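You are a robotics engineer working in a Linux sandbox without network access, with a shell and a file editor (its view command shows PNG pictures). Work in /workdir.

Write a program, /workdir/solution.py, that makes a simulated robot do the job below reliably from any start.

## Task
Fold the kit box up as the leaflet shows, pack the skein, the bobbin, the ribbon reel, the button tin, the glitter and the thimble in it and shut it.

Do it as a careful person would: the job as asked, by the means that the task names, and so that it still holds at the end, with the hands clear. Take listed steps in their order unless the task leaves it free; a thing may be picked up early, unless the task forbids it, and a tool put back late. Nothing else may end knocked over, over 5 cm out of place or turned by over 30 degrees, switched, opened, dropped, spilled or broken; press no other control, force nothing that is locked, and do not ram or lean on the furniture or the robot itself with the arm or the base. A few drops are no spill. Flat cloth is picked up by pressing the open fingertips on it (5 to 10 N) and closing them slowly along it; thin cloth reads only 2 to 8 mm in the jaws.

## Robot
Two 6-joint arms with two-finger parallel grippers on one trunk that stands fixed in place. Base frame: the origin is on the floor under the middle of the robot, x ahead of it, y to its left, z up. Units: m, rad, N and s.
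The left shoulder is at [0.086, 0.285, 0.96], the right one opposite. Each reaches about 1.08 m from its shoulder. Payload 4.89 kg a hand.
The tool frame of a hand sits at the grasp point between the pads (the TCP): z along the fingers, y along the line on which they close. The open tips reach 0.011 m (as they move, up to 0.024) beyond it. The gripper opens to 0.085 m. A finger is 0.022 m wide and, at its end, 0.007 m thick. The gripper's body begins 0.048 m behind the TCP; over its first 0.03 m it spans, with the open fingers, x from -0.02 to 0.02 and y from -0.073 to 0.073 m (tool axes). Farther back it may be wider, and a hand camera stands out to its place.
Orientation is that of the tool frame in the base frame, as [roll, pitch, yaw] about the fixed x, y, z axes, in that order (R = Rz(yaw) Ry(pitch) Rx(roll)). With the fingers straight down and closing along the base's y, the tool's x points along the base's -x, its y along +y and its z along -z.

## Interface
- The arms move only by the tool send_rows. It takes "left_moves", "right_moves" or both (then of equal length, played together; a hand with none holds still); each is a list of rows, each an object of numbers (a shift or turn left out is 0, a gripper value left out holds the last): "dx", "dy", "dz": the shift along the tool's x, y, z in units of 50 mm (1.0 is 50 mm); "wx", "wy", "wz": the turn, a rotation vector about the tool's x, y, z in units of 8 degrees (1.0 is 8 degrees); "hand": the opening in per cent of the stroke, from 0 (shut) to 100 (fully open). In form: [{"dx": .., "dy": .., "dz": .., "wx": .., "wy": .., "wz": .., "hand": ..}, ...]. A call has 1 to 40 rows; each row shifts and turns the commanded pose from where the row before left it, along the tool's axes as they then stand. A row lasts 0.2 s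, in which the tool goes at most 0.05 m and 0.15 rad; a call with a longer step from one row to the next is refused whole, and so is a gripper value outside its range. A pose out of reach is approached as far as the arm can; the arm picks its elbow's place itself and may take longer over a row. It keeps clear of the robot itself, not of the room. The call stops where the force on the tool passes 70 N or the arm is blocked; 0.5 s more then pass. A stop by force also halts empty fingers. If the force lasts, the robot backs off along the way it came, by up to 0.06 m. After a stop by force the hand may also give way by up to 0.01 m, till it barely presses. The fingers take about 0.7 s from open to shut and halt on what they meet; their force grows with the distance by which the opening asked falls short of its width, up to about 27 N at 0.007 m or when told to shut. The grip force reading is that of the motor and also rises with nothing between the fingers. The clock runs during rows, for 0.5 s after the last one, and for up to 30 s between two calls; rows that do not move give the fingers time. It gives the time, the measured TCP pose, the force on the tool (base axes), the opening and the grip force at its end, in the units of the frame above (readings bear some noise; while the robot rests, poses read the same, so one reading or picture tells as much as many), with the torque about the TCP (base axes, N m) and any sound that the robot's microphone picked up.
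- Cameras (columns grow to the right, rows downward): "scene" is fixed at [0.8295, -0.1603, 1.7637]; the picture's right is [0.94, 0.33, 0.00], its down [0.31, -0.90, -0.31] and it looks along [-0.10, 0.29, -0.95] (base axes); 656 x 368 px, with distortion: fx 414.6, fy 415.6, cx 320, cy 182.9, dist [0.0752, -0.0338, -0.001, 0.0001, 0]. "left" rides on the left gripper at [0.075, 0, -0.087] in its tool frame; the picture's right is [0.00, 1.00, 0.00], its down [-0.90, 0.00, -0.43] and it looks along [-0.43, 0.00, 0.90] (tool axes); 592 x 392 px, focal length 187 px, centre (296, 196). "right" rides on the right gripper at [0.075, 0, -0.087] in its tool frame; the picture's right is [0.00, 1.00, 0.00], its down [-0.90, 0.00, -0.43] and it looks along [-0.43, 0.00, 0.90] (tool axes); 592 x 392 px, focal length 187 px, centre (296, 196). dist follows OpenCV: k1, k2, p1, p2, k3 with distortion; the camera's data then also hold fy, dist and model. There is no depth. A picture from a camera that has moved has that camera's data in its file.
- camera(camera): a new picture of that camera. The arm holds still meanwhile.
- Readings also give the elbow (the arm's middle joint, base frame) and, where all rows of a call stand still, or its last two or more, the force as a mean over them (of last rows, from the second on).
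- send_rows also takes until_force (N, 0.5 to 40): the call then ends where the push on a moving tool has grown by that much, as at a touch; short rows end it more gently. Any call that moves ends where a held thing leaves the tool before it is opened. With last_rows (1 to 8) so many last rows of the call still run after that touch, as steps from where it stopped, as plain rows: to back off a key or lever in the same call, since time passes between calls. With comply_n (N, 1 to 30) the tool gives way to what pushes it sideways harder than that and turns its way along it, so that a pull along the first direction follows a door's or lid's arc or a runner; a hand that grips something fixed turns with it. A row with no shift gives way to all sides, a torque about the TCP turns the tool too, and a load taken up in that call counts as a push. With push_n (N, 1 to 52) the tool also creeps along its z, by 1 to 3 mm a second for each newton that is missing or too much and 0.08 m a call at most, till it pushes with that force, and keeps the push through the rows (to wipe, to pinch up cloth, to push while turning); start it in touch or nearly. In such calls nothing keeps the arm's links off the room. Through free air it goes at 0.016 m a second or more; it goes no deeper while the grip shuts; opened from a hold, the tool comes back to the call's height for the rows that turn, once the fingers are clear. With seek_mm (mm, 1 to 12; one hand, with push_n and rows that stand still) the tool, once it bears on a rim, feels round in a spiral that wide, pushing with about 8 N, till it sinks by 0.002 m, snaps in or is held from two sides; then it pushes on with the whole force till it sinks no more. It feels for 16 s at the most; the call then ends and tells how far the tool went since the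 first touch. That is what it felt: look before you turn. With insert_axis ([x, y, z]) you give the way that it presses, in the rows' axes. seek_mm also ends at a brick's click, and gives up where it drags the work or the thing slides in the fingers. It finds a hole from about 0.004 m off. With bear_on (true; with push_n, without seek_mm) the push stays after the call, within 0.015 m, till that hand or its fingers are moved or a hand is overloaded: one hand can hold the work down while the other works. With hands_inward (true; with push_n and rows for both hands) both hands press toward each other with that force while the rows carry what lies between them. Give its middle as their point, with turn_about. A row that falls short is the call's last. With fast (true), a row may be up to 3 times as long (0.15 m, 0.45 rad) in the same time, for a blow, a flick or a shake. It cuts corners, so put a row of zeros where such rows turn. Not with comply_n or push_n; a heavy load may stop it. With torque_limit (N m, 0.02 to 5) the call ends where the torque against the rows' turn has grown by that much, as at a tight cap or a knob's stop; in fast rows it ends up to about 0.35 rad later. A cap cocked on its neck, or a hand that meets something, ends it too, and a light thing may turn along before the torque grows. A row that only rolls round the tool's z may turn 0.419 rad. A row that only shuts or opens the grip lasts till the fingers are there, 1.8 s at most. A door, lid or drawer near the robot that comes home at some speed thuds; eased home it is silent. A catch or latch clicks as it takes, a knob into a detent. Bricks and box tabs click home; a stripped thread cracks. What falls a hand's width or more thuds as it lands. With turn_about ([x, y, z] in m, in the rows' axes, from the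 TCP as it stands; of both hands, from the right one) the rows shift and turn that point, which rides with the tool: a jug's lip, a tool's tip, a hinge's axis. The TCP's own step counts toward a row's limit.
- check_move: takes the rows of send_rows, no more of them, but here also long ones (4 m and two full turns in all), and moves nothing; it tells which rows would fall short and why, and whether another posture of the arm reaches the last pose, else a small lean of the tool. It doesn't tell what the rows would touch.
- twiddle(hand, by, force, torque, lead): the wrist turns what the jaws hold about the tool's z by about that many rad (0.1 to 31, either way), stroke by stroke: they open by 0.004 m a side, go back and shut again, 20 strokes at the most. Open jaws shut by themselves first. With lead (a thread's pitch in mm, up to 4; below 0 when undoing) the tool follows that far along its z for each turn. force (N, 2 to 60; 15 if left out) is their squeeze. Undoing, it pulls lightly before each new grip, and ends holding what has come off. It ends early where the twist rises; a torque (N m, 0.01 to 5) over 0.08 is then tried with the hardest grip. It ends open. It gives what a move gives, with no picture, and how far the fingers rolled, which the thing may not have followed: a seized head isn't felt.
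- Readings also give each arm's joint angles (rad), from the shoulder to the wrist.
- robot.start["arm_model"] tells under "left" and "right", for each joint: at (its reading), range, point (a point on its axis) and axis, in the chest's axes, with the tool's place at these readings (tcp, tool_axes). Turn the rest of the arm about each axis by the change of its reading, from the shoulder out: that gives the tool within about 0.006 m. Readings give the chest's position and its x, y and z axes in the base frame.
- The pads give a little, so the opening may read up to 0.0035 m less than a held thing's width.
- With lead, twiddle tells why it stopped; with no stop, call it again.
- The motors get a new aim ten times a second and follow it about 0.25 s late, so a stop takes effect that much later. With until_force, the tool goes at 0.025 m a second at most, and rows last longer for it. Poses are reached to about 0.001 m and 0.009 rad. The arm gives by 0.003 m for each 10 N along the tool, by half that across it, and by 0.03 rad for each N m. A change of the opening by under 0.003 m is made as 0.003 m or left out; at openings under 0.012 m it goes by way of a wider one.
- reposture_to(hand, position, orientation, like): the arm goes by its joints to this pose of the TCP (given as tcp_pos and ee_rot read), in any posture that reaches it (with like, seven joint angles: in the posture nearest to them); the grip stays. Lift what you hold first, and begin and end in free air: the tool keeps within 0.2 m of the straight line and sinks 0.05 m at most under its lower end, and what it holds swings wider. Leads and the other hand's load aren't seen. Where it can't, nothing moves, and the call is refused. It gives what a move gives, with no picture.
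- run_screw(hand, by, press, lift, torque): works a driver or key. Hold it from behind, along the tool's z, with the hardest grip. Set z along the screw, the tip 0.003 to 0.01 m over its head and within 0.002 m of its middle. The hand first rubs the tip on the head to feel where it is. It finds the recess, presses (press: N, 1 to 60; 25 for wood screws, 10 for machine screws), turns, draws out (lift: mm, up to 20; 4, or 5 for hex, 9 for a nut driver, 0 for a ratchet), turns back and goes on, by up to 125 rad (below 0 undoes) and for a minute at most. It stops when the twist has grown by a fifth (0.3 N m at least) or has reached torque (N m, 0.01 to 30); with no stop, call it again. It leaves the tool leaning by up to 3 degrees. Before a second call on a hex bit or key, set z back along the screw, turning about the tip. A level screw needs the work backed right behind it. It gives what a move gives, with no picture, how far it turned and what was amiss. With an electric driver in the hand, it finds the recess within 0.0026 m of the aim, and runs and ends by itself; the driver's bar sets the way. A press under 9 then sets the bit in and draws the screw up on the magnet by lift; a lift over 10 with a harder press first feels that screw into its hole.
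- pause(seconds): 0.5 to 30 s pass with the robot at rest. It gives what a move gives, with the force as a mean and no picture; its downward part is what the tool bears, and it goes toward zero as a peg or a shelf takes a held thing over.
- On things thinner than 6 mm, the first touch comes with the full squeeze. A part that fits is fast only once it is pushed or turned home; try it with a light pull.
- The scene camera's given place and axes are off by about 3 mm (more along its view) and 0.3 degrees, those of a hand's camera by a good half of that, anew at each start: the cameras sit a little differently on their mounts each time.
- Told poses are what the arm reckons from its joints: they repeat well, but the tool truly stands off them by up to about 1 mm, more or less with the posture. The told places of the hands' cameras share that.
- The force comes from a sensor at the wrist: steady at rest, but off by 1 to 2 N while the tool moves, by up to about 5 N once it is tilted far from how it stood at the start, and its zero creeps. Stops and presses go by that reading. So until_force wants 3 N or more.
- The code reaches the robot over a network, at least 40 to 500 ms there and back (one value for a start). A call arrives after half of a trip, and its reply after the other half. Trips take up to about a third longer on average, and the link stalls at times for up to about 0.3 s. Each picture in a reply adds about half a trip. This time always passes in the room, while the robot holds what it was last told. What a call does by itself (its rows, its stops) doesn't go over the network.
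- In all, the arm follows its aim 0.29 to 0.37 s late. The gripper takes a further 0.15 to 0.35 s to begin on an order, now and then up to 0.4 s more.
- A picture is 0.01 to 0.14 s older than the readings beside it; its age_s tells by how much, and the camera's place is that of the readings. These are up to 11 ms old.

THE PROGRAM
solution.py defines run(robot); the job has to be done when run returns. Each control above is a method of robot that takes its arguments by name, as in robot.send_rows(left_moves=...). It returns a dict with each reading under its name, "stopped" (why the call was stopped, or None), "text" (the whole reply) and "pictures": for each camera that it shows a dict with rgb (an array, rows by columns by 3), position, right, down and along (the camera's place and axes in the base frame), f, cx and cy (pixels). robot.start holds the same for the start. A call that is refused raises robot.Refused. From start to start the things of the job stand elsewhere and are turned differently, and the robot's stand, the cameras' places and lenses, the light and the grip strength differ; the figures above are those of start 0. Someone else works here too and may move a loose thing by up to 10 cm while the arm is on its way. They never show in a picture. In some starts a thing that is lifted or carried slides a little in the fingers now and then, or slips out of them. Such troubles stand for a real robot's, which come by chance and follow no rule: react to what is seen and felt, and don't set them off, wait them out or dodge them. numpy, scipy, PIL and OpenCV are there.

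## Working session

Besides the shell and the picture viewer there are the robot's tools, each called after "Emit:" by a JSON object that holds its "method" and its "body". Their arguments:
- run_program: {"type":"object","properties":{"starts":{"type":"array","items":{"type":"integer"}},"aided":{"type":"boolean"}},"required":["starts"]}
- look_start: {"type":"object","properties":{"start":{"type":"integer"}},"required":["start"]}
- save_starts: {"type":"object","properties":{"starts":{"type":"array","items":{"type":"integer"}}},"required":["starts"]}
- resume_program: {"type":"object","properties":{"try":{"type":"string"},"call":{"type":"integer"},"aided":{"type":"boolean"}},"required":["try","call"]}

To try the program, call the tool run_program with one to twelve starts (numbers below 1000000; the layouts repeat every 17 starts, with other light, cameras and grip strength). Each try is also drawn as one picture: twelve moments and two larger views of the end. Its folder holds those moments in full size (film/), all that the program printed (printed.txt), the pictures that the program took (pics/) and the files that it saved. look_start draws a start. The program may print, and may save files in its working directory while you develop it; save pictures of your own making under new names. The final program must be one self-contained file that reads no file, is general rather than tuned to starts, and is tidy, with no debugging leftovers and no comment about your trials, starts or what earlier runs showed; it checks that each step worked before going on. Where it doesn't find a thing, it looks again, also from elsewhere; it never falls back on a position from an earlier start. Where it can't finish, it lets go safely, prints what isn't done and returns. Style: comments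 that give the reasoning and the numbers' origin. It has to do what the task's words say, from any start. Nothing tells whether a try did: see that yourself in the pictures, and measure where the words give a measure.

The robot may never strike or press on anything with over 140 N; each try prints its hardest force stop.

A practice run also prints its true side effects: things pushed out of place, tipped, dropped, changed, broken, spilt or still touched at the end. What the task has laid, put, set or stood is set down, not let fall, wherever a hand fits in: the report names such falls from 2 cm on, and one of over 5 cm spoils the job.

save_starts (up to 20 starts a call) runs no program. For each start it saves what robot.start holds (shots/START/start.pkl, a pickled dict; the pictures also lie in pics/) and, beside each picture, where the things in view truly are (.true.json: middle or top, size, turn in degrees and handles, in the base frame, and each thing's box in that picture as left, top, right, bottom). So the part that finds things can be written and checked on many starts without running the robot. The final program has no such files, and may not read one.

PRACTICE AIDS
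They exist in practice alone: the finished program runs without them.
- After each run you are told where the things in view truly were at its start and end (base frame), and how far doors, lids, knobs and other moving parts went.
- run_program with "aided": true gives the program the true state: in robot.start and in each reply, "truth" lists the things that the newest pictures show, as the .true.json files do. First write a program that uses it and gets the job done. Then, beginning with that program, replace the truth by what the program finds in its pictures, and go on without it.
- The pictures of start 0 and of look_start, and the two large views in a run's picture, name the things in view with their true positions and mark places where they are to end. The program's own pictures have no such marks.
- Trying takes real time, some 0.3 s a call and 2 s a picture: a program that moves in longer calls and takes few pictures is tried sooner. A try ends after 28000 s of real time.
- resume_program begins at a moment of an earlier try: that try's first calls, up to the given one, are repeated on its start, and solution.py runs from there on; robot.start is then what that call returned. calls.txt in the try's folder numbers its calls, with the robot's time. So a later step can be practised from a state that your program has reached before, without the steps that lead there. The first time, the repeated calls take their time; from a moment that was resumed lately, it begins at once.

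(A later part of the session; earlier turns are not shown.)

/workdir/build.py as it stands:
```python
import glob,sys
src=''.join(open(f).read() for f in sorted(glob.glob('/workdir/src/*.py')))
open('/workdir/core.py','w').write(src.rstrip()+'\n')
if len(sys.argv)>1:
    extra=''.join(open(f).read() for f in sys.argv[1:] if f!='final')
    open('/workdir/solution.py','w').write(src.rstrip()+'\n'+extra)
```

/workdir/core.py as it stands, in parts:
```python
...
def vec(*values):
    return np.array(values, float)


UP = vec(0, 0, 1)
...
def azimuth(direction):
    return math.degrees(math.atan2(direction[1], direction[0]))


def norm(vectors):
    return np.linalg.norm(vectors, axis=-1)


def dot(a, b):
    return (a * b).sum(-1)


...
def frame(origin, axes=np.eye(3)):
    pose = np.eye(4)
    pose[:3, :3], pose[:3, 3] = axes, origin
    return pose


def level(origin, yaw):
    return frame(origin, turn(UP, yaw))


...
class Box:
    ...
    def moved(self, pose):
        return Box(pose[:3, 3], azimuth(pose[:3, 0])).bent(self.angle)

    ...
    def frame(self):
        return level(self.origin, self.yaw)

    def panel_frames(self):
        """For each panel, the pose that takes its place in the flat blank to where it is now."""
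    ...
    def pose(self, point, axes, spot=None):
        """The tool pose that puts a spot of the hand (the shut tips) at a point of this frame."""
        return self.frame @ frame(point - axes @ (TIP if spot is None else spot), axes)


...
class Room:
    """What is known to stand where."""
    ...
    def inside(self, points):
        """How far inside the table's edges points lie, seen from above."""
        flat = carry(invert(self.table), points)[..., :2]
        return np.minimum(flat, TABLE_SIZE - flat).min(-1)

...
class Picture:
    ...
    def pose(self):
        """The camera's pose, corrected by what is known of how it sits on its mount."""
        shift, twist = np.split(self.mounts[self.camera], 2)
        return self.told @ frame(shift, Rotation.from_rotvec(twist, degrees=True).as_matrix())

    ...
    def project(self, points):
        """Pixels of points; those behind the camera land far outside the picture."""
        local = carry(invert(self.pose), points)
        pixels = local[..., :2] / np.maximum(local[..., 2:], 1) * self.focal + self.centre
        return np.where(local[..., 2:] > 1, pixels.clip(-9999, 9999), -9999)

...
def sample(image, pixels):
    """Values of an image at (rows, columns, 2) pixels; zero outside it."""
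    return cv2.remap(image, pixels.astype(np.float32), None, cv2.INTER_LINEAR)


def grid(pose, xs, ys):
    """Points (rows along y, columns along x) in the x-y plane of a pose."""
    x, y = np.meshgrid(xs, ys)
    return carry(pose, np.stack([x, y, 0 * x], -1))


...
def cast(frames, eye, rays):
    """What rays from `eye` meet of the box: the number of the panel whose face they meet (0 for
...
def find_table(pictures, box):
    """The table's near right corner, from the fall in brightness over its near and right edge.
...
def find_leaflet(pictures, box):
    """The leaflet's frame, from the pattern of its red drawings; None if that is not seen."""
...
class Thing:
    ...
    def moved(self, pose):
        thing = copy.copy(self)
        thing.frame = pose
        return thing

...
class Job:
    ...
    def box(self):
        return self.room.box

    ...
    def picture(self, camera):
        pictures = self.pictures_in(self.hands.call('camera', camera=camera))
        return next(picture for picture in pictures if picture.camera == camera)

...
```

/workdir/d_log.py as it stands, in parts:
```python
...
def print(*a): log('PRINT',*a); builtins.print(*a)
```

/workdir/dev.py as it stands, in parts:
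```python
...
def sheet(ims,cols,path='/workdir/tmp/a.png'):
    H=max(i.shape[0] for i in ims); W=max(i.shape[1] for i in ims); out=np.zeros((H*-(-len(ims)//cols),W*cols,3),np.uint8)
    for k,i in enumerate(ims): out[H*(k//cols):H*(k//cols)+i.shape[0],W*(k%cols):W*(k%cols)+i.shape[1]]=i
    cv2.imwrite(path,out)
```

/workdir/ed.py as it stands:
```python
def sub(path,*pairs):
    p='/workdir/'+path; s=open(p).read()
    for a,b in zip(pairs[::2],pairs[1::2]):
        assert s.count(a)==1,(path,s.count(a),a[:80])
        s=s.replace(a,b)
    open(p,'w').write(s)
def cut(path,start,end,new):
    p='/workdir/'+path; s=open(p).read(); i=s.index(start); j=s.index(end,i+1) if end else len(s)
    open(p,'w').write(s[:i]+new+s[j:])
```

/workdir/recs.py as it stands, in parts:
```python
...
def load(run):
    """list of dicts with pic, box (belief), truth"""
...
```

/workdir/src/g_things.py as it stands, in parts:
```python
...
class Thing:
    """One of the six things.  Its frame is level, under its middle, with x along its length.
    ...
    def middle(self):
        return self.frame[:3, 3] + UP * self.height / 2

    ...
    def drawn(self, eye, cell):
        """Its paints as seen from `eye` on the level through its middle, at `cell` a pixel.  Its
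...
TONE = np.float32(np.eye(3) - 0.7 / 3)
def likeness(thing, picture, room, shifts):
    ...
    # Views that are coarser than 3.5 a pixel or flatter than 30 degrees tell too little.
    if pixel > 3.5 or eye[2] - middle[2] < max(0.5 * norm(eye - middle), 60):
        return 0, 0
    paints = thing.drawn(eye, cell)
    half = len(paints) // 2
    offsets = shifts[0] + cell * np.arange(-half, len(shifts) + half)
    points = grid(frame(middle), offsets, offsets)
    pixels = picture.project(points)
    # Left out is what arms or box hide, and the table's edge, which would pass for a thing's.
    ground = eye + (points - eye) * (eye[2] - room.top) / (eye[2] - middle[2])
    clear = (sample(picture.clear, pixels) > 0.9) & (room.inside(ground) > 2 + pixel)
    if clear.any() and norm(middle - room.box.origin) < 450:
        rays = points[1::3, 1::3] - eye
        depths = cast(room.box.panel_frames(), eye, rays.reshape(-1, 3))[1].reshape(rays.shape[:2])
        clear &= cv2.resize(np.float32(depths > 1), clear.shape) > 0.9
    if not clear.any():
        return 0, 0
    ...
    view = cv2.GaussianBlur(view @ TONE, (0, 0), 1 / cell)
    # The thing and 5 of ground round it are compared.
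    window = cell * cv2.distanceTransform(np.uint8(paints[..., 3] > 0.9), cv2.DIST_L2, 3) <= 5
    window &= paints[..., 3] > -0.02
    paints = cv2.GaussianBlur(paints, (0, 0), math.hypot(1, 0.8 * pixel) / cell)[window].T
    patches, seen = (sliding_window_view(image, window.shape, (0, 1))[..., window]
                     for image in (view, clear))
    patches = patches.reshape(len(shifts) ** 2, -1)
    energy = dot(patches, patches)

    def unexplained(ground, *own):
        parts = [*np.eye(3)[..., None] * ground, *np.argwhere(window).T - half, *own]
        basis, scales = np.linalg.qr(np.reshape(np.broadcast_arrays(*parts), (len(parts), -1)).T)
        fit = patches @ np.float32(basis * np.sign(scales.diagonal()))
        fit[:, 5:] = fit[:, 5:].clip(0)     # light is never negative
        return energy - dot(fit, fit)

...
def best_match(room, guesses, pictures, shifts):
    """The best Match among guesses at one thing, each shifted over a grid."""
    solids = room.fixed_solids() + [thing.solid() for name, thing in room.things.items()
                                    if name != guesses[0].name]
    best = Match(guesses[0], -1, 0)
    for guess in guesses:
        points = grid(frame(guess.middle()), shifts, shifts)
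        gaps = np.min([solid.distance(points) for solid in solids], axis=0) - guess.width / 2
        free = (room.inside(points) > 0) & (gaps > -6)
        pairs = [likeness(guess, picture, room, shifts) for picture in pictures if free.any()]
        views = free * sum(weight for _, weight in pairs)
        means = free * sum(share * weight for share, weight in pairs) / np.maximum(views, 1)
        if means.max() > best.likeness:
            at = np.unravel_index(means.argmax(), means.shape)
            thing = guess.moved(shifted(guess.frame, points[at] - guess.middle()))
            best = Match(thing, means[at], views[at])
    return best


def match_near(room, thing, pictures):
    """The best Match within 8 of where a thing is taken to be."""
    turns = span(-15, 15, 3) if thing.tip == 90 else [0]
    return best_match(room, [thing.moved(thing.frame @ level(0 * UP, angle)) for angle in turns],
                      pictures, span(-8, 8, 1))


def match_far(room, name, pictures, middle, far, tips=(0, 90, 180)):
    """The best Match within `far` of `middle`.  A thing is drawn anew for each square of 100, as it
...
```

View /workdir/tmp/m.png

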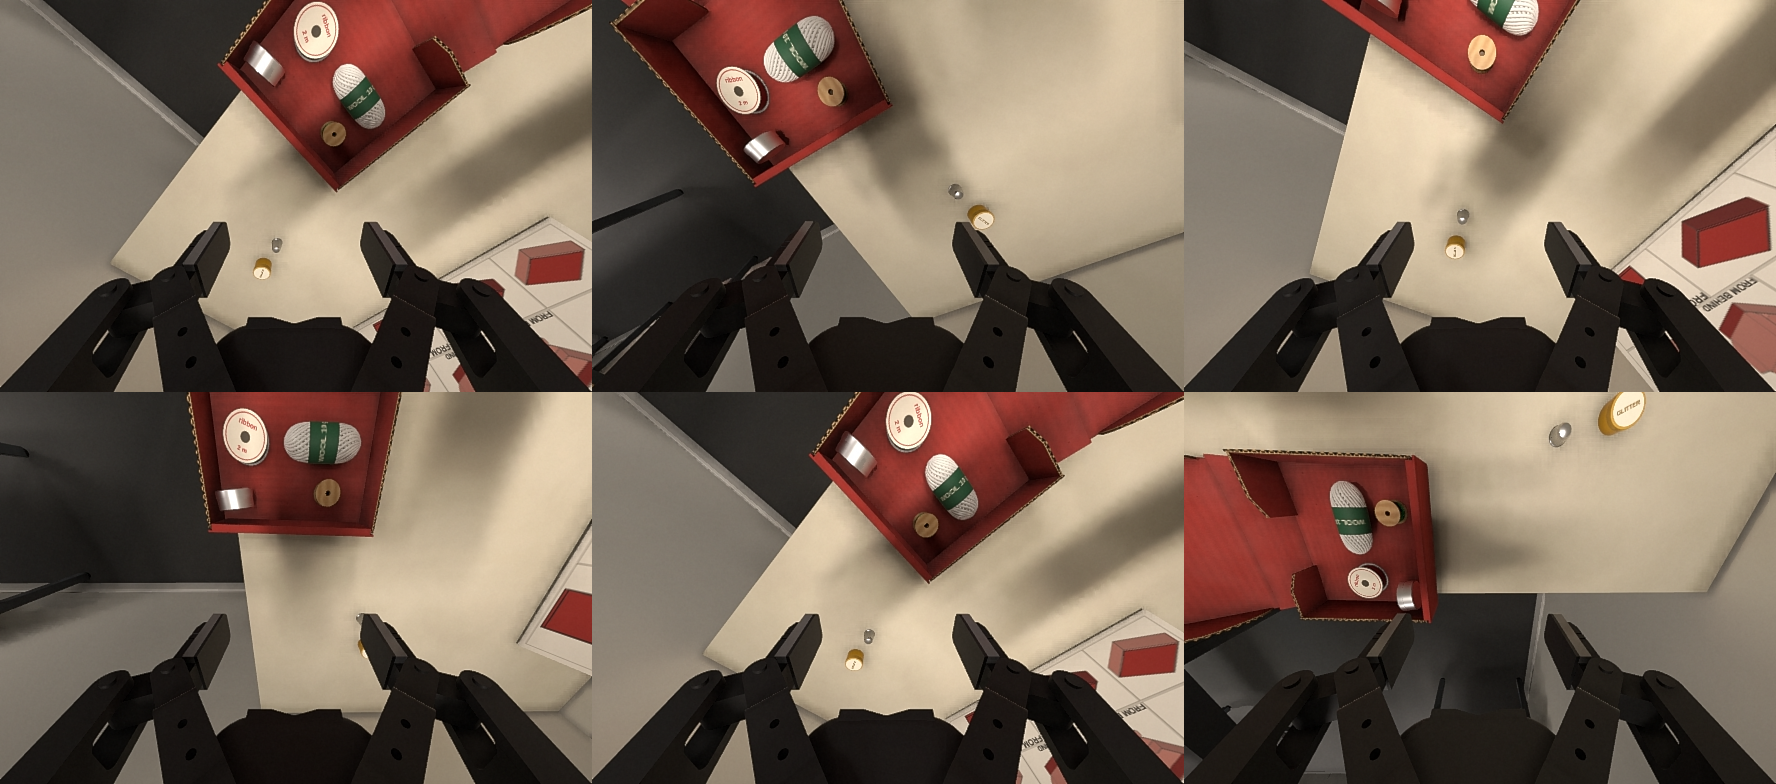

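```bash
cd /workdir && grep -n "def cast" -A22 src/e_see.py; cat src/f_room.py; cat src/h_plan.py
```

```text
120:def cast(frames, eye, rays):
121-    """What rays from `eye` meet of the box: the number of the panel whose face they meet (0 for
122-    none, -1 for a cut edge of the card), and how far away."""
123-    met, depth = np.zeros(len(rays), int), np.full(len(rays), np.inf)
124-    for number, pose in enumerate(frames.values(), 1):
125-        start, along = carry(invert(pose), eye), rays @ pose[:3, :3]
126-        heights = vec(CARD, CARD / 2, 0) if start[2] > CARD / 2 else vec(0, CARD / 2, CARD)
127-        far = (heights[:, None] - start[2]) / np.where(along[:, 2] == 0, 1e-9, along[:, 2])
128-        inside = (panel_at(start[:2] + far[..., None] * along[:, :2]) == number) & (far > 0)
129-        far = np.where(inside, far, np.inf).min(0)
130-        nearer = far < depth
131-        met[nearer], depth[nearer] = np.where(inside[0], number, -1)[nearer], far[nearer]
132-    return met, depth
133-
134-
135-def visible_edges(box, picture, names):
136-    """The points on these panels' edges that a picture should show: their panels, places, pixels
137-    and outward normals in the picture, and which are lines.  Against the table an edge is a step
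138-    from red to not red; against card, a cut edge is a brown line and a crease does not show."""
139-    frames, eye = box.panel_frames(), picture.pose[:3, 3]
140-    order, labels, places = list(PANELS), [], []
141-    for name in names:
142-        points, normals, cut = EDGES[name]
# ---------------------------------------------------------------------------------------------
# Finding the table and the leaflet
# ---------------------------------------------------------------------------------------------

def best_place(score, middle, yaw, far, wide):
    """The level frame that scores best within `far` of `middle` and `wide` of `yaw`, on ever finer
    grids.  score(origins, axes, step) rates many origins for one turn."""
    step = 18
    while step > 0.5:
        offsets = span(-far, far, step)
        origins = grid(frame(middle), offsets, offsets).reshape(-1, 3)
        best = -np.inf
        for angle in yaw + span(-wide, wide, step / 4):
            scores = score(origins, turn(UP, angle), step)
            if scores.max() > best:
                best, found = scores.max(), (origins[scores.argmax()], angle)
        (middle, yaw), far, wide, step = found, 2 * step, step / 2, step / 2
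    return level(middle, yaw), best


def mean_seen(pictures, values):
    """For each row, the mean over its points of what the pictures that show them give.
    values(picture) returns them, and how clear the view of each is."""
    pairs = [values(picture) for picture in pictures]
    total = sum(value * clear for value, clear in pairs)
    return (total / np.maximum(sum(clear for _, clear in pairs), 1)).mean(1)


def find_table(pictures, box):
    """The table's near right corner, from the fall in brightness over its near and right edge.
    The blank lies roughly along the table with its lid toward the robot."""
    edge = np.array([(x, 0, 0, 0, 1, 0) for x in span(20, 700, 40)]
                    + [(0, y, 0, 1, 0, 0) for y in span(20, 660, 40)])
    # The brightest channel makes the red card as bright as the table.
    light = {picture: np.log(picture.rgb.max(2) + 15) for picture in pictures}

    def score(origins, axes, step):
        def fall(picture):
            inner, outer = (picture.project(origins[:, None] + (edge[:, :3] + way * edge[:, 3:])
                                            @ axes.T) for way in vec(1, -1) * max(step, 1.5))
            value = sample(light[picture], inner) - sample(light[picture], outer)
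            clear = sample(picture.clear, inner) * sample(picture.clear, outer)
            return value.clip(-0.6, 0.6), clear
        return mean_seen(pictures, fall)

    return best_place(score, carry(box.frame, (-400, -200, 0)), box.yaw, 330, 45)[0]


# The middles of the leaflet's eleven drawings, and bare paper between and around them: x along the
# foot from its middle, y up the board.
DRAWINGS = [(-153, 219), (-53, 225), (49, 224), (148, 224), (-152, 140), (-51, 141), (50, 140),
            (152, 137), (-152, 51), (-25, 51), (128, 46)]
BARE_PAPER = [(-103, 200), (-2, 200), (99, 200), (-205, 180), (205, 180), (-100, 100), (0, 100),
              (100, 100), (-92, 20), (62, 50), (195, 50), (-205, 90), (0, 280), (-150, 275)]


def find_leaflet(pictures, box):
    """The leaflet's frame, from the pattern of its red drawings; None if that is not seen."""
    points = np.insert(np.array(DRAWINGS + BARE_PAPER, float), 2, 0, axis=1)
    points = points @ turn((1, 0, 0), 90 - LEAFLET_LEAN).T
    sign = np.repeat([1, -1], [len(DRAWINGS), len(BARE_PAPER)])
    ink = {}
    for picture in pictures:
        # Blurred by about 14 on the board, a drawing is reddest at its middle.
        blur = 14 * picture.focal[0] / max(norm(picture.pose[:3, 3] - box.origin), 350)
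        red = np.clip((picture.redness - 0.06) / 0.08, 0, 1) * picture.clear
        ink[picture] = (2 * cv2.GaussianBlur(red, (0, 0), blur)
                        / np.maximum(cv2.GaussianBlur(picture.clear, (0, 0), blur), 0.1) - 1)

    def score(origins, axes, step):
        def match(picture):
            pixels = picture.project(origins[:, None] + points @ axes.T)
            return sign * sample(ink[picture], pixels), sample(picture.clear, pixels)
        return mean_seen(pictures, match)

    leaflet, match = best_place(score, box.origin, 0, 560, 180)
    return leaflet if match > 0.55 else None


# ---------------------------------------------------------------------------------------------
# Choosing how to do a step
# ---------------------------------------------------------------------------------------------

CAMERA = vec(75, 0, -87)    # where a hand's camera sits, in the tool frame
# Standard errors of a camera's place and turn on its mount, from the robot's description.
MOUNT_DOUBT = vec(2, 2, 3, 0.25, 0.25, 0.25)


def risk(gap, spare=2):
    """Gaps under 25 and joints near their stops cost extra, on the scale of a step's variants."""
    return np.where((gap < 0) | (spare < 1), np.inf,
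                    (np.clip(25 - gap, 0, 25) / 8) ** 2 + 2 * np.clip(2 - spare, 0, 1))


class Stand:
    """A place for the hand that does not act: in the air, or pressing down with a force."""

    def __init__(self, cost, pose, force=0, away=70 * UP):
        self.cost, self.pose, self.force = cost, pose, force
        self.above = shifted(pose, away) if force else pose

    def follow(self, change):
        """Go along with a small change in the place of the card that is pressed on."""
        if self.force:
            self.pose, self.above = change @ self.pose, change @ self.above


# A planned step: the script's arguments, the hands that rehearsed it, the idle hand's stand, and
# the script that both hands go on with, if any.
Way = collections.namedtuple('Way', 'cost script arguments trial stand sequel', defaults=[None] * 5)


class Job:
    """The robot, what it knows of the room, and the means to plan a step."""

    def __init__(self, robot):
        self.room = Room()
        self.hands = RealHands(robot, self.room)
        self.mounts = {camera: np.zeros(6) for camera in (LEFT, RIGHT, 'scene')}
        self.load = None        # one of the six things, while a hand holds it
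        self.failures = 0       # how often the fold in hand has not taken

    @property
    def box(self):
        return self.room.box

    def place_box(self, box):
        """Take the box to be elsewhere, and what is packed in it along with it."""
        change = box.frame @ invert(self.box.frame)
        for name, thing in self.room.things.items():
            if is_packed(self, thing):
                self.room.things[name] = thing.moved(change @ thing.frame)
        self.room.box = box

    def pictures_in(self, reply):
        arms = [Posture(side, self.hands.measured(side)).spheres(self.hands.width(side))
                for side in OTHER]
        return [Picture(shot, camera, arms, self.mounts)
                for camera, shot in reply['pictures'].items()]

    def picture(self, camera):
        pictures = self.pictures_in(self.hands.call('camera', camera=camera))
        return next(picture for picture in pictures if picture.camera == camera)

    def twin(self, sides=OTHER):
        """A copy to rehearse with, that has these hands only."""
        twin = copy.copy(self)
        twin.room = copy.copy(self.room)
        twin.room.box, twin.room.things = self.box.bent({}), dict(self.room.things)
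        twin.hands = Hands(twin.room, {side: self.hands.pose[side] for side in sides},
                           {side: self.hands.opening[side] for side in sides})
        return twin

    def rehearse(self, script, arguments, sides=OTHER):
        """Play a script on the model.  Returns the hands that played it, or None if it fails."""
        trial = self.twin(sides)
        try:
            script(trial, *arguments)
        except NoWay:
            return None
        return trial.hands

    def plan(self, script, variants, stands=None, shapes=None):
        """The cheapest Way to do a step, or None.

        `variants` are (cost, arguments) for the script.  With `stands`, the first argument is the
        one hand that the script moves, and stands(side) lists places for the other; `shapes` are
        then the states of the box that it must keep clear of.
        """
        best, rated = Way(np.inf), {}
        for cost, arguments in sorted(variants, key=lambda variant: variant[0]):
            if cost >= best.cost:
                break
            trial = self.rehearse(script, arguments, arguments[:1] if stands else OTHER)
            if trial is None:
                continue
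            cost += risk(trial.least, trial.spare)
            for side, (pose, _) in trial.first.items():
                cost += self.effort(side, Posture(side, pose))[0]
            if not stands:
                best = Way(cost, script, arguments, trial) if cost < best.cost else best
                continue
            other = OTHER[arguments[0]]
            if other not in rated:
                places = stands(other)
                costs, spheres = self.rate(other, [[stand.above, stand.pose] for stand in places],
                                           0, 'card', shapes)
                costs += [stand.cost for stand in places]
                rated[other] = [(costs[i], places[i], spheres[i]) for i in costs.argsort()]
            swept = np.concatenate(trial.swept)
            for more, stand, spheres in rated[other]:
                if cost + more >= best.cost:
                    break
                # A few poses of the acting hand rule out most places quickly.
                if cost + more + risk(gap_between(swept[::10], spheres[1]).min()) < best.cost:
                    total = cost + more + risk(min(gap_between(swept, spheres[1]).min(),
                                                   gap_between(swept[0], spheres[0])))
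                    if total < best.cost:
                        best = Way(total, script, arguments, trial, stand)
        return best if best.cost < np.inf else None

    def rate(self, side, poses, opening, touch, shapes=None):
        """For each row of poses, what it costs an arm to take them all, and its spheres there."""
        posture, rows = Posture(side, poses), np.shape(poses)[:2]
        spheres = posture.spheres(opening)
        gaps = np.minimum(self.room.gap(spheres, touch, shapes), own_gap(spheres))
        costs = risk(gaps.reshape(rows).min(1), posture.spare.reshape(rows).min(1))
        return costs + self.effort(side, posture)[::rows[1]], spheres.reshape(*rows, -1, 3)

    def parking(self, side):
        """Places in the air for an idle hand: where it is, or high up on its own side."""
        here, outward = self.hands.pose[side], 1 if side == LEFT else -1
        if self.load and side == self.load.side:
            return [Stand(0, here)]
        stands = [Stand(0, here)] if self.room.gap(self.hands.spheres(side))[0] > 25 else []
        for x, y in itertools.product((300, 450, 600), (100, 250, 400, 550)):
            place = vec(x, outward * y, self.room.top + 340)
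            posture = Posture(side, frame(place, tool(180)))
            pose = posture.rolled_to(Posture(side, here).joints[:, 5].clip(-2.5, 2.5))[0]
            stands.append(Stand(1, pose))
        return stands

    def effort(self, side, posture):
        """A small cost for the way from where an arm is to each pose of a posture."""
        here = self.hands.pose[side]
        roll = posture.joints[:, 5] - Posture(side, here).joints[:, 5]
        return np.abs(roll) / 8 + norm(posture.poses[:, :3, 3] - here[:3, 3]) / 1000

    def begin(self, way):
        """Bring both hands to where a planned step starts."""
        goals = dict(way.trial.first)
        if way.stand is not None:
            other = OTHER[way.arguments[0]]
            goals[other] = way.stand.above, 0 if way.stand.force else self.hands.opening[other]
        self.hands.travel(goals)

    def view(self, target, distance, sides=OTHER, cameras=range(0, 360, 45)):
        """A picture of a point from about straight above, by a hand whose camera stands toward
        one of these azimuths.  It comes in a list, which is empty if no hand gets there."""
        # This line of sight passes through the part of the picture that the fingers leave free.
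        spot = CAMERA + distance * vec(-0.1, 0, 1)

        def look_from(job, side, axes):
            job.hands.travel({side: (frame(target - axes @ spot, axes), STROKE)})

        variants = []
        for side, camera, lean in itertools.product(sides, cameras, (0, 15, 30, 45)):
            axes = tool(camera, azimuth(self.hands.home(side)[:3, 3] * (0, 1, 0) - target), lean)
            if not self.load or side != self.load.side:
                variants.append((lean / 8, (side, axes)))
        way = self.plan(look_from, variants, self.parking)
        if way is None:
            return []
        try:
            self.begin(way)
        except NoWay:
            return []
        return [self.picture(way.arguments[0])]

    def views(self, target, distance):
        """Two such pictures, with the camera to the left and to the right."""
        return [picture for camera in (90, -90) for picture
                in self.view(target, distance, cameras=camera + span(-60, 60, 30))]
```

```bash
cd /workdir && cp -r src src_074 && cat > e.py <<'E'
from ed import *
cut('src/g_things.py',"    # Left out is what arms or box hide, and the table's edge","    energy = dot(patches, patches)",'''    # Left out is what arms or box hide, and the floor beyond the table's edge.
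    clear = sample(picture.clear, pixels) > 0.9
    floor = room.inside(eye + (points - eye) * (eye[2] - room.top) / (eye[2] - middle[2])) < 2 + pixel
    if clear.any() and norm(middle - room.box.origin) < 450:
        rays = points[1::3, 1::3] - eye
        depths = cast(room.box.panel_frames(), eye, rays.reshape(-1, 3))[1].reshape(rays.shape[:2])
        clear &= cv2.resize(np.float32(depths > 1), clear.shape) > 0.9
        floor &= cv2.resize(np.float32(depths == np.inf), clear.shape) > 0.1
    if not (clear & ~floor).any():
        return 0, 0
    # The thing and 5 of ground round it are compared.
    window = cell * cv2.distanceTransform(np.uint8(paints[..., 3] > 0.9), cv2.DIST_L2, 3) <= 5
    window &= paints[..., 3] > -0.02
    paints = cv2.GaussianBlur(paints, (0, 0), math.hypot(1, 0.8 * pixel) / cell)[window].T
    view = sample(picture.rgb, pixels)

    def patches(shown):
        """For each shift, the colours in the window, with the ground's for what is not shown."""
        image = np.where(shown[..., None], view, np.median(view[clear & ~floor], axis=0))
        image = cv2.GaussianBlur(image @ TONE, (0, 0), 1 / cell)
        return sliding_window_view(image, window.shape, (0, 1))[..., window]

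''')
E
python e.py; sed -n '/^def likeness/,/^# A thing, its mean/p' src/g_things.py; cat ed.py
```

```text
def likeness(thing, picture, room, shifts):
    """How well a picture shows a thing if it is shifted along x (columns) and y (rows), and how
    much that counts.

    The thing's drawing, in any light and on a ground of any colour, is fitted to the picture.  The
    likeness is the share that this explains of what bare ground would leave unexplained.
    """
    eye, middle, cell = picture.pose[:3, 3], thing.middle(), shifts[1] - shifts[0]
    pixel = norm(eye - middle) / picture.focal[0]
    # Views that are coarser than 3.5 a pixel or flatter than 30 degrees tell too little.
    if pixel > 3.5 or eye[2] - middle[2] < max(0.5 * norm(eye - middle), 60):
        return 0, 0
    paints = thing.drawn(eye, cell)
    half = len(paints) // 2
    offsets = shifts[0] + cell * np.arange(-half, len(shifts) + half)
    points = grid(frame(middle), offsets, offsets)
    pixels = picture.project(points)
    # Left out is what arms or box hide, and the floor beyond the table's edge.
    clear = sample(picture.clear, pixels) > 0.9
    floor = room.inside(eye + (points - eye) * (eye[2] - room.top) / (eye[2] - middle[2])) < 2 + pixel
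    if clear.any() and norm(middle - room.box.origin) < 450:
        rays = points[1::3, 1::3] - eye
        depths = cast(room.box.panel_frames(), eye, rays.reshape(-1, 3))[1].reshape(rays.shape[:2])
        clear &= cv2.resize(np.float32(depths > 1), clear.shape) > 0.9
        floor &= cv2.resize(np.float32(depths == np.inf), clear.shape) > 0.1
    if not (clear & ~floor).any():
        return 0, 0
    # The thing and 5 of ground round it are compared.
    window = cell * cv2.distanceTransform(np.uint8(paints[..., 3] > 0.9), cv2.DIST_L2, 3) <= 5
    window &= paints[..., 3] > -0.02
    paints = cv2.GaussianBlur(paints, (0, 0), math.hypot(1, 0.8 * pixel) / cell)[window].T
    view = sample(picture.rgb, pixels)

    def patches(shown):
        """For each shift, the colours in the window, with the ground's for what is not shown."""
        image = np.where(shown[..., None], view, np.median(view[clear & ~floor], axis=0))
        image = cv2.GaussianBlur(image @ TONE, (0, 0), 1 / cell)
        return sliding_window_view(image, window.shape, (0, 1))[..., window]

    energy = dot(patches, patches)

    def unexplained(ground, *own):
        parts = [*np.eye(3)[..., None] * ground, *np.argwhere(window).T - half, *own]
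        basis, scales = np.linalg.qr(np.reshape(np.broadcast_arrays(*parts), (len(parts), -1)).T)
        fit = patches @ np.float32(basis * np.sign(scales.diagonal()))
        fit[:, 5:] = fit[:, 5:].clip(0)     # light is never negative
        return energy - dot(fit, fit)

    bare = unexplained(1)
    # Glare and overexposure make the paints paler.
    left = np.minimum(*(unexplained(paints[3], TONE @ (paints[:3] + glare * (1 - paints[3])))
                        for glare in (0, 100)))
    share = (bare - left) / (bare + 1.5 * patches.shape[1])     # 1.5 is the square of the grain
    return (share.clip(0).reshape(len(shifts), -1),
            np.interp(seen.mean(-1), (0.65, 0.9), (0, 1)) * min(1, (1.7 / pixel) ** 2))


# A thing, its mean likeness there, and how many good views of that place the mean is worth.
def sub(path,*pairs):
    p='/workdir/'+path; s=open(p).read()
    for a,b in zip(pairs[::2],pairs[1::2]):
        assert s.count(a)==1,(path,s.count(a),a[:80])
        s=s.replace(a,b)
    open(p,'w').write(s)
def cut(path,start,end,new):
    p='/workdir/'+path; s=open(p).read(); i=s.index(start); j=s.index(end,i+1) if end else len(s)
    open(p,'w').write(s[:i]+new+s[j:])
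```

```bash
cd /workdir && cat > e.py <<'E'
from ed import *
cut('src/g_things.py',"def likeness(","# A thing, its mean likeness",'''def level_view(room, picture, points):
    """The colours that a picture shows at a level grid of points, where neither arms nor box hide
    these, and where the table or the box is behind them rather than the floor."""
    eye, pixels = picture.pose[:3, 3], picture.project(points)
    rays, clear = points - eye, sample(picture.clear, pixels) > 0.9
    backed = room.inside(eye + rays * (room.top - eye[2]) / rays[..., 2:]) > 3.5
    if clear.any() and norm(points.mean((0, 1)) - room.box.origin) < 450:
        rays = rays[1::3, 1::3]
        depths = cast(room.box.panel_frames(), eye, rays.reshape(-1, 3))[1].reshape(rays.shape[:2])
        clear &= cv2.resize(np.float32(depths > 1), clear.shape) > 0.9
        backed |= cv2.resize(np.float32(depths < np.inf), clear.shape) > 0.9
    return sample(picture.rgb, pixels), clear, clear & backed


def likeness(thing, picture, room, shifts):
    """How well a picture shows a thing if it is shifted along x (columns) and y (rows), and how
    much that counts.

    The thing's drawing, in any light and on a ground of any colour, is fitted to the picture.  The
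    likeness is the share that this explains of what bare ground would leave unexplained.
    """
    eye, middle, cell = picture.pose[:3, 3], thing.middle(), shifts[1] - shifts[0]
    pixel = norm(eye - middle) / picture.focal[0]
    # Views that are coarser than 3.5 a pixel or flatter than 30 degrees tell too little.
    if pixel > 3.5 or eye[2] - middle[2] < max(0.5 * norm(eye - middle), 60):
        return 0, 0
    paints = thing.drawn(eye, cell)
    half = len(paints) // 2
    offsets = shifts[0] + cell * np.arange(-half, len(shifts) + half)
    view, clear, backed = level_view(room, picture, grid(frame(middle), offsets, offsets))
    if not backed.any():
        return 0, 0
    # The thing and 5 of ground round it are compared.
    window = cell * cv2.distanceTransform(np.uint8(paints[..., 3] > 0.9), cv2.DIST_L2, 3) <= 5
    window &= paints[..., 3] > -0.02
    paints = cv2.GaussianBlur(paints, (0, 0), math.hypot(1, 0.8 * pixel) / cell)[window].T

    def patches(shown):
        """The window's colours for each shift, with the ground's in place of what is not shown."""
        image = np.where(shown[..., None], view, np.median(view[backed], axis=0))
        image = cv2.GaussianBlur(image @ TONE, (0, 0), 1 / cell)
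        return sliding_window_view(image, window.shape, (0, 1))[..., window]

    def unexplained(colours, ground, *own):
        parts = [*np.eye(3)[..., None] * ground, *np.argwhere(window).T - half, *own]
        basis, scales = np.linalg.qr(np.reshape(np.broadcast_arrays(*parts), (len(parts), -1)).T)
        colours = colours.reshape(*colours.shape[:2], -1)
        fit = colours @ np.float32(basis * np.sign(scales.diagonal()))
        fit[..., 5:] = fit[..., 5:].clip(0)     # light is never negative
        return dot(colours, colours) - dot(fit, fit)

    # The floor is left out, or the table's edge would pass for a thing's.  But a thing that stands
    # at the edge shows against it.
    colours = patches(backed)
    bare = unexplained(colours, 1)
    if (clear != backed).any():
        colours = colours + (patches(clear) - colours) * (1 - paints[3])
    # Glare and overexposure make the paints paler.
    left = np.minimum(*(unexplained(colours, paints[3], TONE @ (paints[:3] + glare * (1 - paints[3])))
                        for glare in (0, 100)))
    share = (bare - left) / (bare + 1.5 * colours[0, 0].size)   # 1.5 is the square of the grain
    seen = sliding_window_view(clear, window.shape)[..., window].mean(-1)
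    return share.clip(0), np.interp(seen, (0.65, 0.9), (0, 1)) * min(1, (1.7 / pixel) ** 2)


''')
E
python e.py; python build.py; cat > t_a.py <<'E'
from dev import *
import recs,sys
def room_of(run,mark=None):
    st=pickle.load(open(f'/workdir/runs/{run}/states.pkl','rb')); st=st[mark] if mark else list(st.values())[-1]
    r=Room(); r.__dict__.update(st['room']); r.things={}; return r
def true_thing(e,name):
    t=e['truth'][name]; tip=0 if t['tilt']<45 else 90 if t['tilt']<135 else 180
    return Thing(name,level(vec(*1000*vec(*t['centre'][:2]),740),t['yaw']),tip)
if __name__=='__main__':
    E=recs.load('074_start62'); room=Room(); room.box=E[8]['box']; pics=[e['pic'] for e in E[:9]]
    room.table=find_table(pics,room.box); room.leaflet=find_leaflet(pics,room.box); print(room.table[:3,3],azimuth(room.table[:3,0]))
    for e in E[:16]:
        if 'button tin' not in e['truth']: continue
        th=true_thing(e,'button tin'); m=match_near(room,th,[e['pic']])
        print(e['n'],'%.2f/%.2f'%m[1:],m.thing.frame[:2,3]-th.frame[:2,3],room.inside(th.middle()))
    E=recs.load('074_start52'); room=room_of('074_start52')
    for e in [e for e in E if e['n']>=334][:7]:
        room.box=e['box']; th=true_thing(e,'button tin')
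        m=match_far(room,'button tin',[e['pic']],th.middle(),50,[90])
        print(e['n'],'%.2f/%.2f'%m[1:],m.thing.frame[:2,3]-th.frame[:2,3],azimuth(m.thing.frame[:3,0]),e['truth']['button tin'])
E
export OMP_NUM_THREADS=1 OPENBLAS_NUM_THREADS=1; python t_a.py
```

```text
[183.55 192.92 739.7 ] 0.13897263135895166
3 0.00/0.00 [-8. -8.] 15.591133364215864
5 0.00/0.00 [-8. -8.] 15.591133364215864
8 0.00/0.00 [-8. -8.] 15.591133364215864
11 0.00/0.00 [-8. -8.] 15.591133364215864
13 0.00/0.00 [-8. -8.] 15.591133364215864
22 0.00/0.00 [-8. -8.] 15.591133364215864
25 0.00/0.00 [-8. -8.] 15.591133364215864
27 0.00/0.00 [-8. -8.] 15.591133364215864
29 0.00/0.00 [-8. -8.] 15.591133364215864
31 0.00/0.00 [-8. -8.] 15.591133364215864
33 0.00/0.00 [-8. -8.] 15.591133364215864
35 0.00/0.00 [-8. -8.] 15.591133364215864
37 0.00/0.00 [-8. -8.] 15.591133364215864
39 0.00/0.00 [-8. -8.] 15.591133364215864
41 0.00/0.00 [-8. -8.] 15.591133364215864
43 0.00/0.00 [-8. -8.] 15.591133364215864
334 0.24/1.00 [-16.75  -0.75] 3.0000000000000004 {'name': 'button tin', 'centre': [0.642, 0.155, 0.764], 'size': [0.042, 0.042, 0.021], 'yaw': -84.0, 'tilt': 90, 'foot_top_z': [0.743, 0.785]}
336 0.06/0.63 [46.   26.75] -165.0 {'name': 'button tin', 'centre': [0.642, 0.155, 0.764], 'size': [0.042, 0.042, 0.021], 'yaw': -84.0, 'tilt': 90, 'foot_top_z': [0.743, 0.785]}
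338 0.00/0.54 [42.   -4.88] -105.00000000000001 {'name': 'button tin', 'centre': [0.642, 0.155, 0.764], 'size': [0.042, 0.042, 0.021], 'yaw': -84.0, 'tilt': 90, 'foot_top_z': [0.743, 0.785]}
340 0.24/1.00 [-53.88  -1.88] 105.0 {'name': 'button tin', 'centre': [0.642, 0.155, 0.764], 'size': [0.042, 0.042, 0.021], 'yaw': -84.0, 'tilt': 90, 'foot_top_z': [0.743, 0.785]}
342 0.24/1.00 [-17.75  -0.75] 6.000000000000001 {'name': 'button tin', 'centre': [0.642, 0.155, 0.764], 'size': [0.042, 0.042, 0.021], 'yaw': -84.0, 'tilt': 90, 'foot_top_z': [0.743, 0.785]}
344 0.28/0.88 [-16.62  -0.75] -177.0 {'name': 'button tin', 'centre': [0.642, 0.155, 0.764], 'size': [0.042, 0.042, 0.021], 'yaw': -84.0, 'tilt': 90, 'foot_top_z': [0.743, 0.785]}
346 0.38/1.00 [-48.88   7.5 ] 135.00000000000003 {'name': 'button tin', 'centre': [0.642, 0.155, 0.764], 'size': [0.042, 0.042, 0.021], 'yaw': -84.0, 'tilt': 90, 'foot_top_z': [0.743, 0.785]}
```

```bash
cd /workdir && grep -n "class Room" -A75 src/d_hands.py
```

```text
10:class Room:
11-    """What is known to stand where."""
12-
13-    def __init__(self):
14-        self.top = 740.0        # a usual table height; pictures and then a touch correct it
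15-        self.table = None       # frame at its near right corner, x along its right edge
16-        self.leaflet = None     # frame at the middle of its foot, x along the foot
17-        self.box = None
18-        self.things = {}
19-
20-    def board(self):
21-        """The leaflet's face: x along its foot and y up its slope."""
22-        return self.leaflet @ frame(vec(0, 0, 0), turn((1, 0, 0), 90 - LEAFLET_LEAN))
23-
24-    def inside(self, points):
25-        """How far inside the table's edges points lie, seen from above."""
26-        flat = carry(invert(self.table), points)[..., :2]
27-        return np.minimum(flat, TABLE_SIZE - flat).min(-1)
28-
29-    def fixed_solids(self):
30-        solids = [PLATE]
31-        if self.table is not None:
32-            # The table stands in a corner, with walls behind its far and its left edge.
33-            length, width = TABLE_SIZE
34-            solids += [Solid(self.table @ frame(vec(length + 520, 0, 0)), (500, 2000, 2000)),
35-                       Solid(self.table @ frame(vec(0, width + 520, 0)), (2000, 500, 2000))]
36-        if self.leaflet is None:
37-            # Till the leaflet is found, it might stand anywhere.
38-            return solids + [Solid(frame(vec(1200, 0, self.top)), (950, 2000, 270))]
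39-        # Grown by 6, as its place is known less well than that of the box.
40-        width, height = LEAFLET_SIZE / 2
41-        return solids + [
42-            Solid(self.board() @ frame(vec(0, height, -3)), (width + 6, height + 6, 8)),
43-            Solid(self.leaflet @ frame(vec(0, 160, 125)), (width + 6, 45, 130))]
44-
45-    def gap(self, spheres, touch=None, shapes=None):
46-        """The least gap between an arm and the room, for each pose.
47-
48-        `touch` names what the hand is at work on.  It is bound to be near that, so such gaps count
49-        fourfold, and the pads may meet the table (and the card, if that is what they work on).
50-        `shapes` are the states of the box to keep clear of, if not the present one.
51-        """
52-        def gaps(solids, part=slice(None)):
53-            distances = [solid.distance(spheres[:, part]) - RADII[part] for solid in solids]
54-            return np.min(distances, axis=(0, 2)) if distances else np.inf
55-
56-        boxes = [self.box] if shapes is None else shapes
57-        panels = [solid for box in boxes if box for solid in box.solids()]
58-        table = (spheres[..., 2] - self.top - RADII)[:, PADS if touch else 0:].min(1)
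59-        near = np.minimum(table, gaps(panels, slice(PADS if touch == 'card' else 0, None)))
60-        things = gaps([thing.solid() for thing in self.things.values()], slice(HAND))
61-        return np.minimum(np.minimum(near * (4 if touch else 1), gaps(self.fixed_solids())),
62-                          things * (4 if touch == 'things' else 1))
63-
64-    def clearance(self, points):
65-        """The least distance from each row of points to what stands on the table."""
66-        solids = self.fixed_solids() + self.box.solids() + [t.solid() for t in self.things.values()]
67-        return np.min([solid.distance(points).min(-1) for solid in solids], axis=0)
68-
69-
70-def gap_between(one, other, hands=True):
71-    """The least gap between two arms; without `hands`, hand against hand is left out.  The links'
72-    housings are cylinders, whose rims stand some 15 out of the spheres."""
73-    gaps = sphere_gaps(one, RADII, other, RADII) - 15
74-    gaps[..., :HAND, :HAND] += 15 if hands else np.inf
75-    return gaps.min((-1, -2))
76-
77-
78-def own_gap(spheres):
79-    """The least gap between a hand and its own arm, from the shoulder to the forearm."""
80-    arm = slice(HAND, -6)
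81-    return sphere_gaps(spheres[:, :HAND], RADII[:HAND], spheres[:, arm], RADII[arm]).min((1, 2))
82-
83-
84-class Hands:
85-    """Both hands in a rehearsal: moves are only checked, and the least gap is kept.
```

```bash
cd /workdir && cat > e.py <<'E'
from ed import *
sub('src/g_things.py',"""        free = (room.inside(points) > 0) & (gaps > -6)
""","""        # The box may stand out over the table's edge.
        free = (gaps > -6) & ((room.inside(points) > 0) | (norm(points - room.box.origin) < 120))
""",
"""    left = np.minimum(*(unexplained(colours, paints[3], TONE @ (paints[:3] + glare * (1 - paints[3])))
                        for glare in (0, 100)))
""","""    paler = [TONE @ (paints[:3] + glare * (1 - paints[3])) for glare in (0, 100)]
    left = np.minimum(*(unexplained(colours, paints[3], own) for own in paler))
""")
E
python e.py; python build.py; sed -i "s/room.leaflet=find_leaflet(pics,room.box)/room.leaflet=level(vec(618,640,740),0)/" t_a.py; python t_a.py | cut -c1-80
```

```text
[183.55 192.92 739.7 ] 0.13897263135895166
3 0.05/0.27 [-1.  1.] 15.591133364215864
5 0.00/0.00 [-8. -8.] 15.591133364215864
8 0.00/0.00 [-8. -8.] 15.591133364215864
11 0.17/0.48 [5. 1.] 15.591133364215864
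13 0.00/0.00 [-8. -8.] 15.591133364215864
22 0.52/0.97 [0. 0.] 15.591133364215864
25 0.49/0.77 [0. 0.] 15.591133364215864
27 0.21/0.54 [0. 1.] 15.591133364215864
29 0.23/0.48 [0. 1.] 15.591133364215864
31 0.26/1.00 [-1. -1.] 15.591133364215864
33 0.24/1.00 [ 0. -1.] 15.591133364215864
35 0.19/1.00 [1. 2.] 15.591133364215864
37 0.56/1.00 [0. 0.] 15.591133364215864
39 0.65/1.00 [0. 0.] 15.591133364215864
41 0.43/0.69 [-2.  1.] 15.591133364215864
43 0.00/0.00 [-8. -8.] 15.591133364215864
334 0.24/1.00 [-16.75  -0.75] 3.0000000000000004 {'name': 'button tin', 'centre'
336 0.06/0.63 [46.   26.75] -165.0 {'name': 'button tin', 'centre': [0.642, 0.15
338 0.00/0.54 [42.   -4.88] -105.00000000000001 {'name': 'button tin', 'centre':
340 0.24/1.00 [-53.88  -1.88] 105.0 {'name': 'button tin', 'centre': [0.642, 0.1
342 0.24/1.00 [-17.75  -0.75] 6.000000000000001 {'name': 'button tin', 'centre':
344 0.28/0.88 [-16.62  -0.75] -177.0 {'name': 'button tin', 'centre': [0.642, 0.
346 0.38/1.00 [-48.88   7.5 ] 135.00000000000003 {'name': 'button tin', 'centre'
```

```bash
cd /workdir && cat > t_b.py <<'E'
from t_a import *
def show(room,th,pic,k=4,cell=1.0,half=40):
    off=cell*np.arange(-half,half+1); view,clear,backed=level_view(room,pic,grid(frame(th.middle()),off,off))
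    p=th.drawn(pic.pose[:3,3],cell); g=np.median(view[backed],axis=0) if backed.any() else vec(150,150,150)
    d=p[...,:3]*1.6+p[...,3:].clip(0)*g; D=np.ones_like(view)*g; h=len(d)//2
    if h>half: d=d[h-half:h+half+1,h-half:h+half+1]; h=half
    D[half-h:half+h+1,half-h:half+h+1]=d
    m=view.copy(); m[~backed]*=(1,1,0.3); m[~clear]*=(0.3,0.3,1)
    return cv2.resize(np.vstack([view,D,m]).clip(0,255).astype(np.uint8)[:,:,::-1],None,fx=k,fy=k,interpolation=cv2.INTER_NEAREST)
if __name__=='__main__':
    E=recs.load('074_start62'); room=Room(); room.box=E[8]['box']; pics=[e['pic'] for e in E[:9]]
    room.table=find_table(pics,room.box); room.leaflet=level(vec(618,640,740),0); ims=[]
    far=copy.copy(room); far.inside=lambda p: 100+0*p[...,0]
    for e in E[5:15]:
        th=true_thing(e,'button tin'); m=match_near(room,th,[e['pic']]); m2=match_near(far,th,[e['pic']])
        print(e['n'],'%.2f/%.2f'%m[1:],'%.2f/%.2f'%m2[1:]); ims.append(show(room,th,e['pic'],2))
    E=recs.load('074_start52'); room=room_of('074_start52')
    for e in [e for e in E if e['n']>=334][:7]:
        room.box=e['box']; th=true_thing(e,'button tin'); th=th.moved(th.frame@level(0*UP,90)); m=match_near(room,th,[e['pic']])
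        print(e['n'],'%.2f/%.2f'%m[1:]); ims.append(show(room,th,e['pic'],2))
    sheet(ims,10)
E
python t_b.py
```

```text
22 0.52/0.97 0.59/0.97
25 0.49/0.77 0.48/0.77
27 0.21/0.54 0.37/0.54
29 0.23/0.48 0.32/0.48
31 0.26/1.00 0.62/1.00
33 0.24/1.00 0.53/1.00
35 0.19/1.00 0.30/1.00
37 0.56/1.00 0.66/1.00
39 0.65/1.00 0.74/1.00
41 0.43/0.69 0.44/0.69
334 0.13/1.00
336 0.14/0.86
338 0.00/0.00
340 0.13/1.00
342 0.13/1.00
344 0.13/0.97
346 0.01/0.58
```

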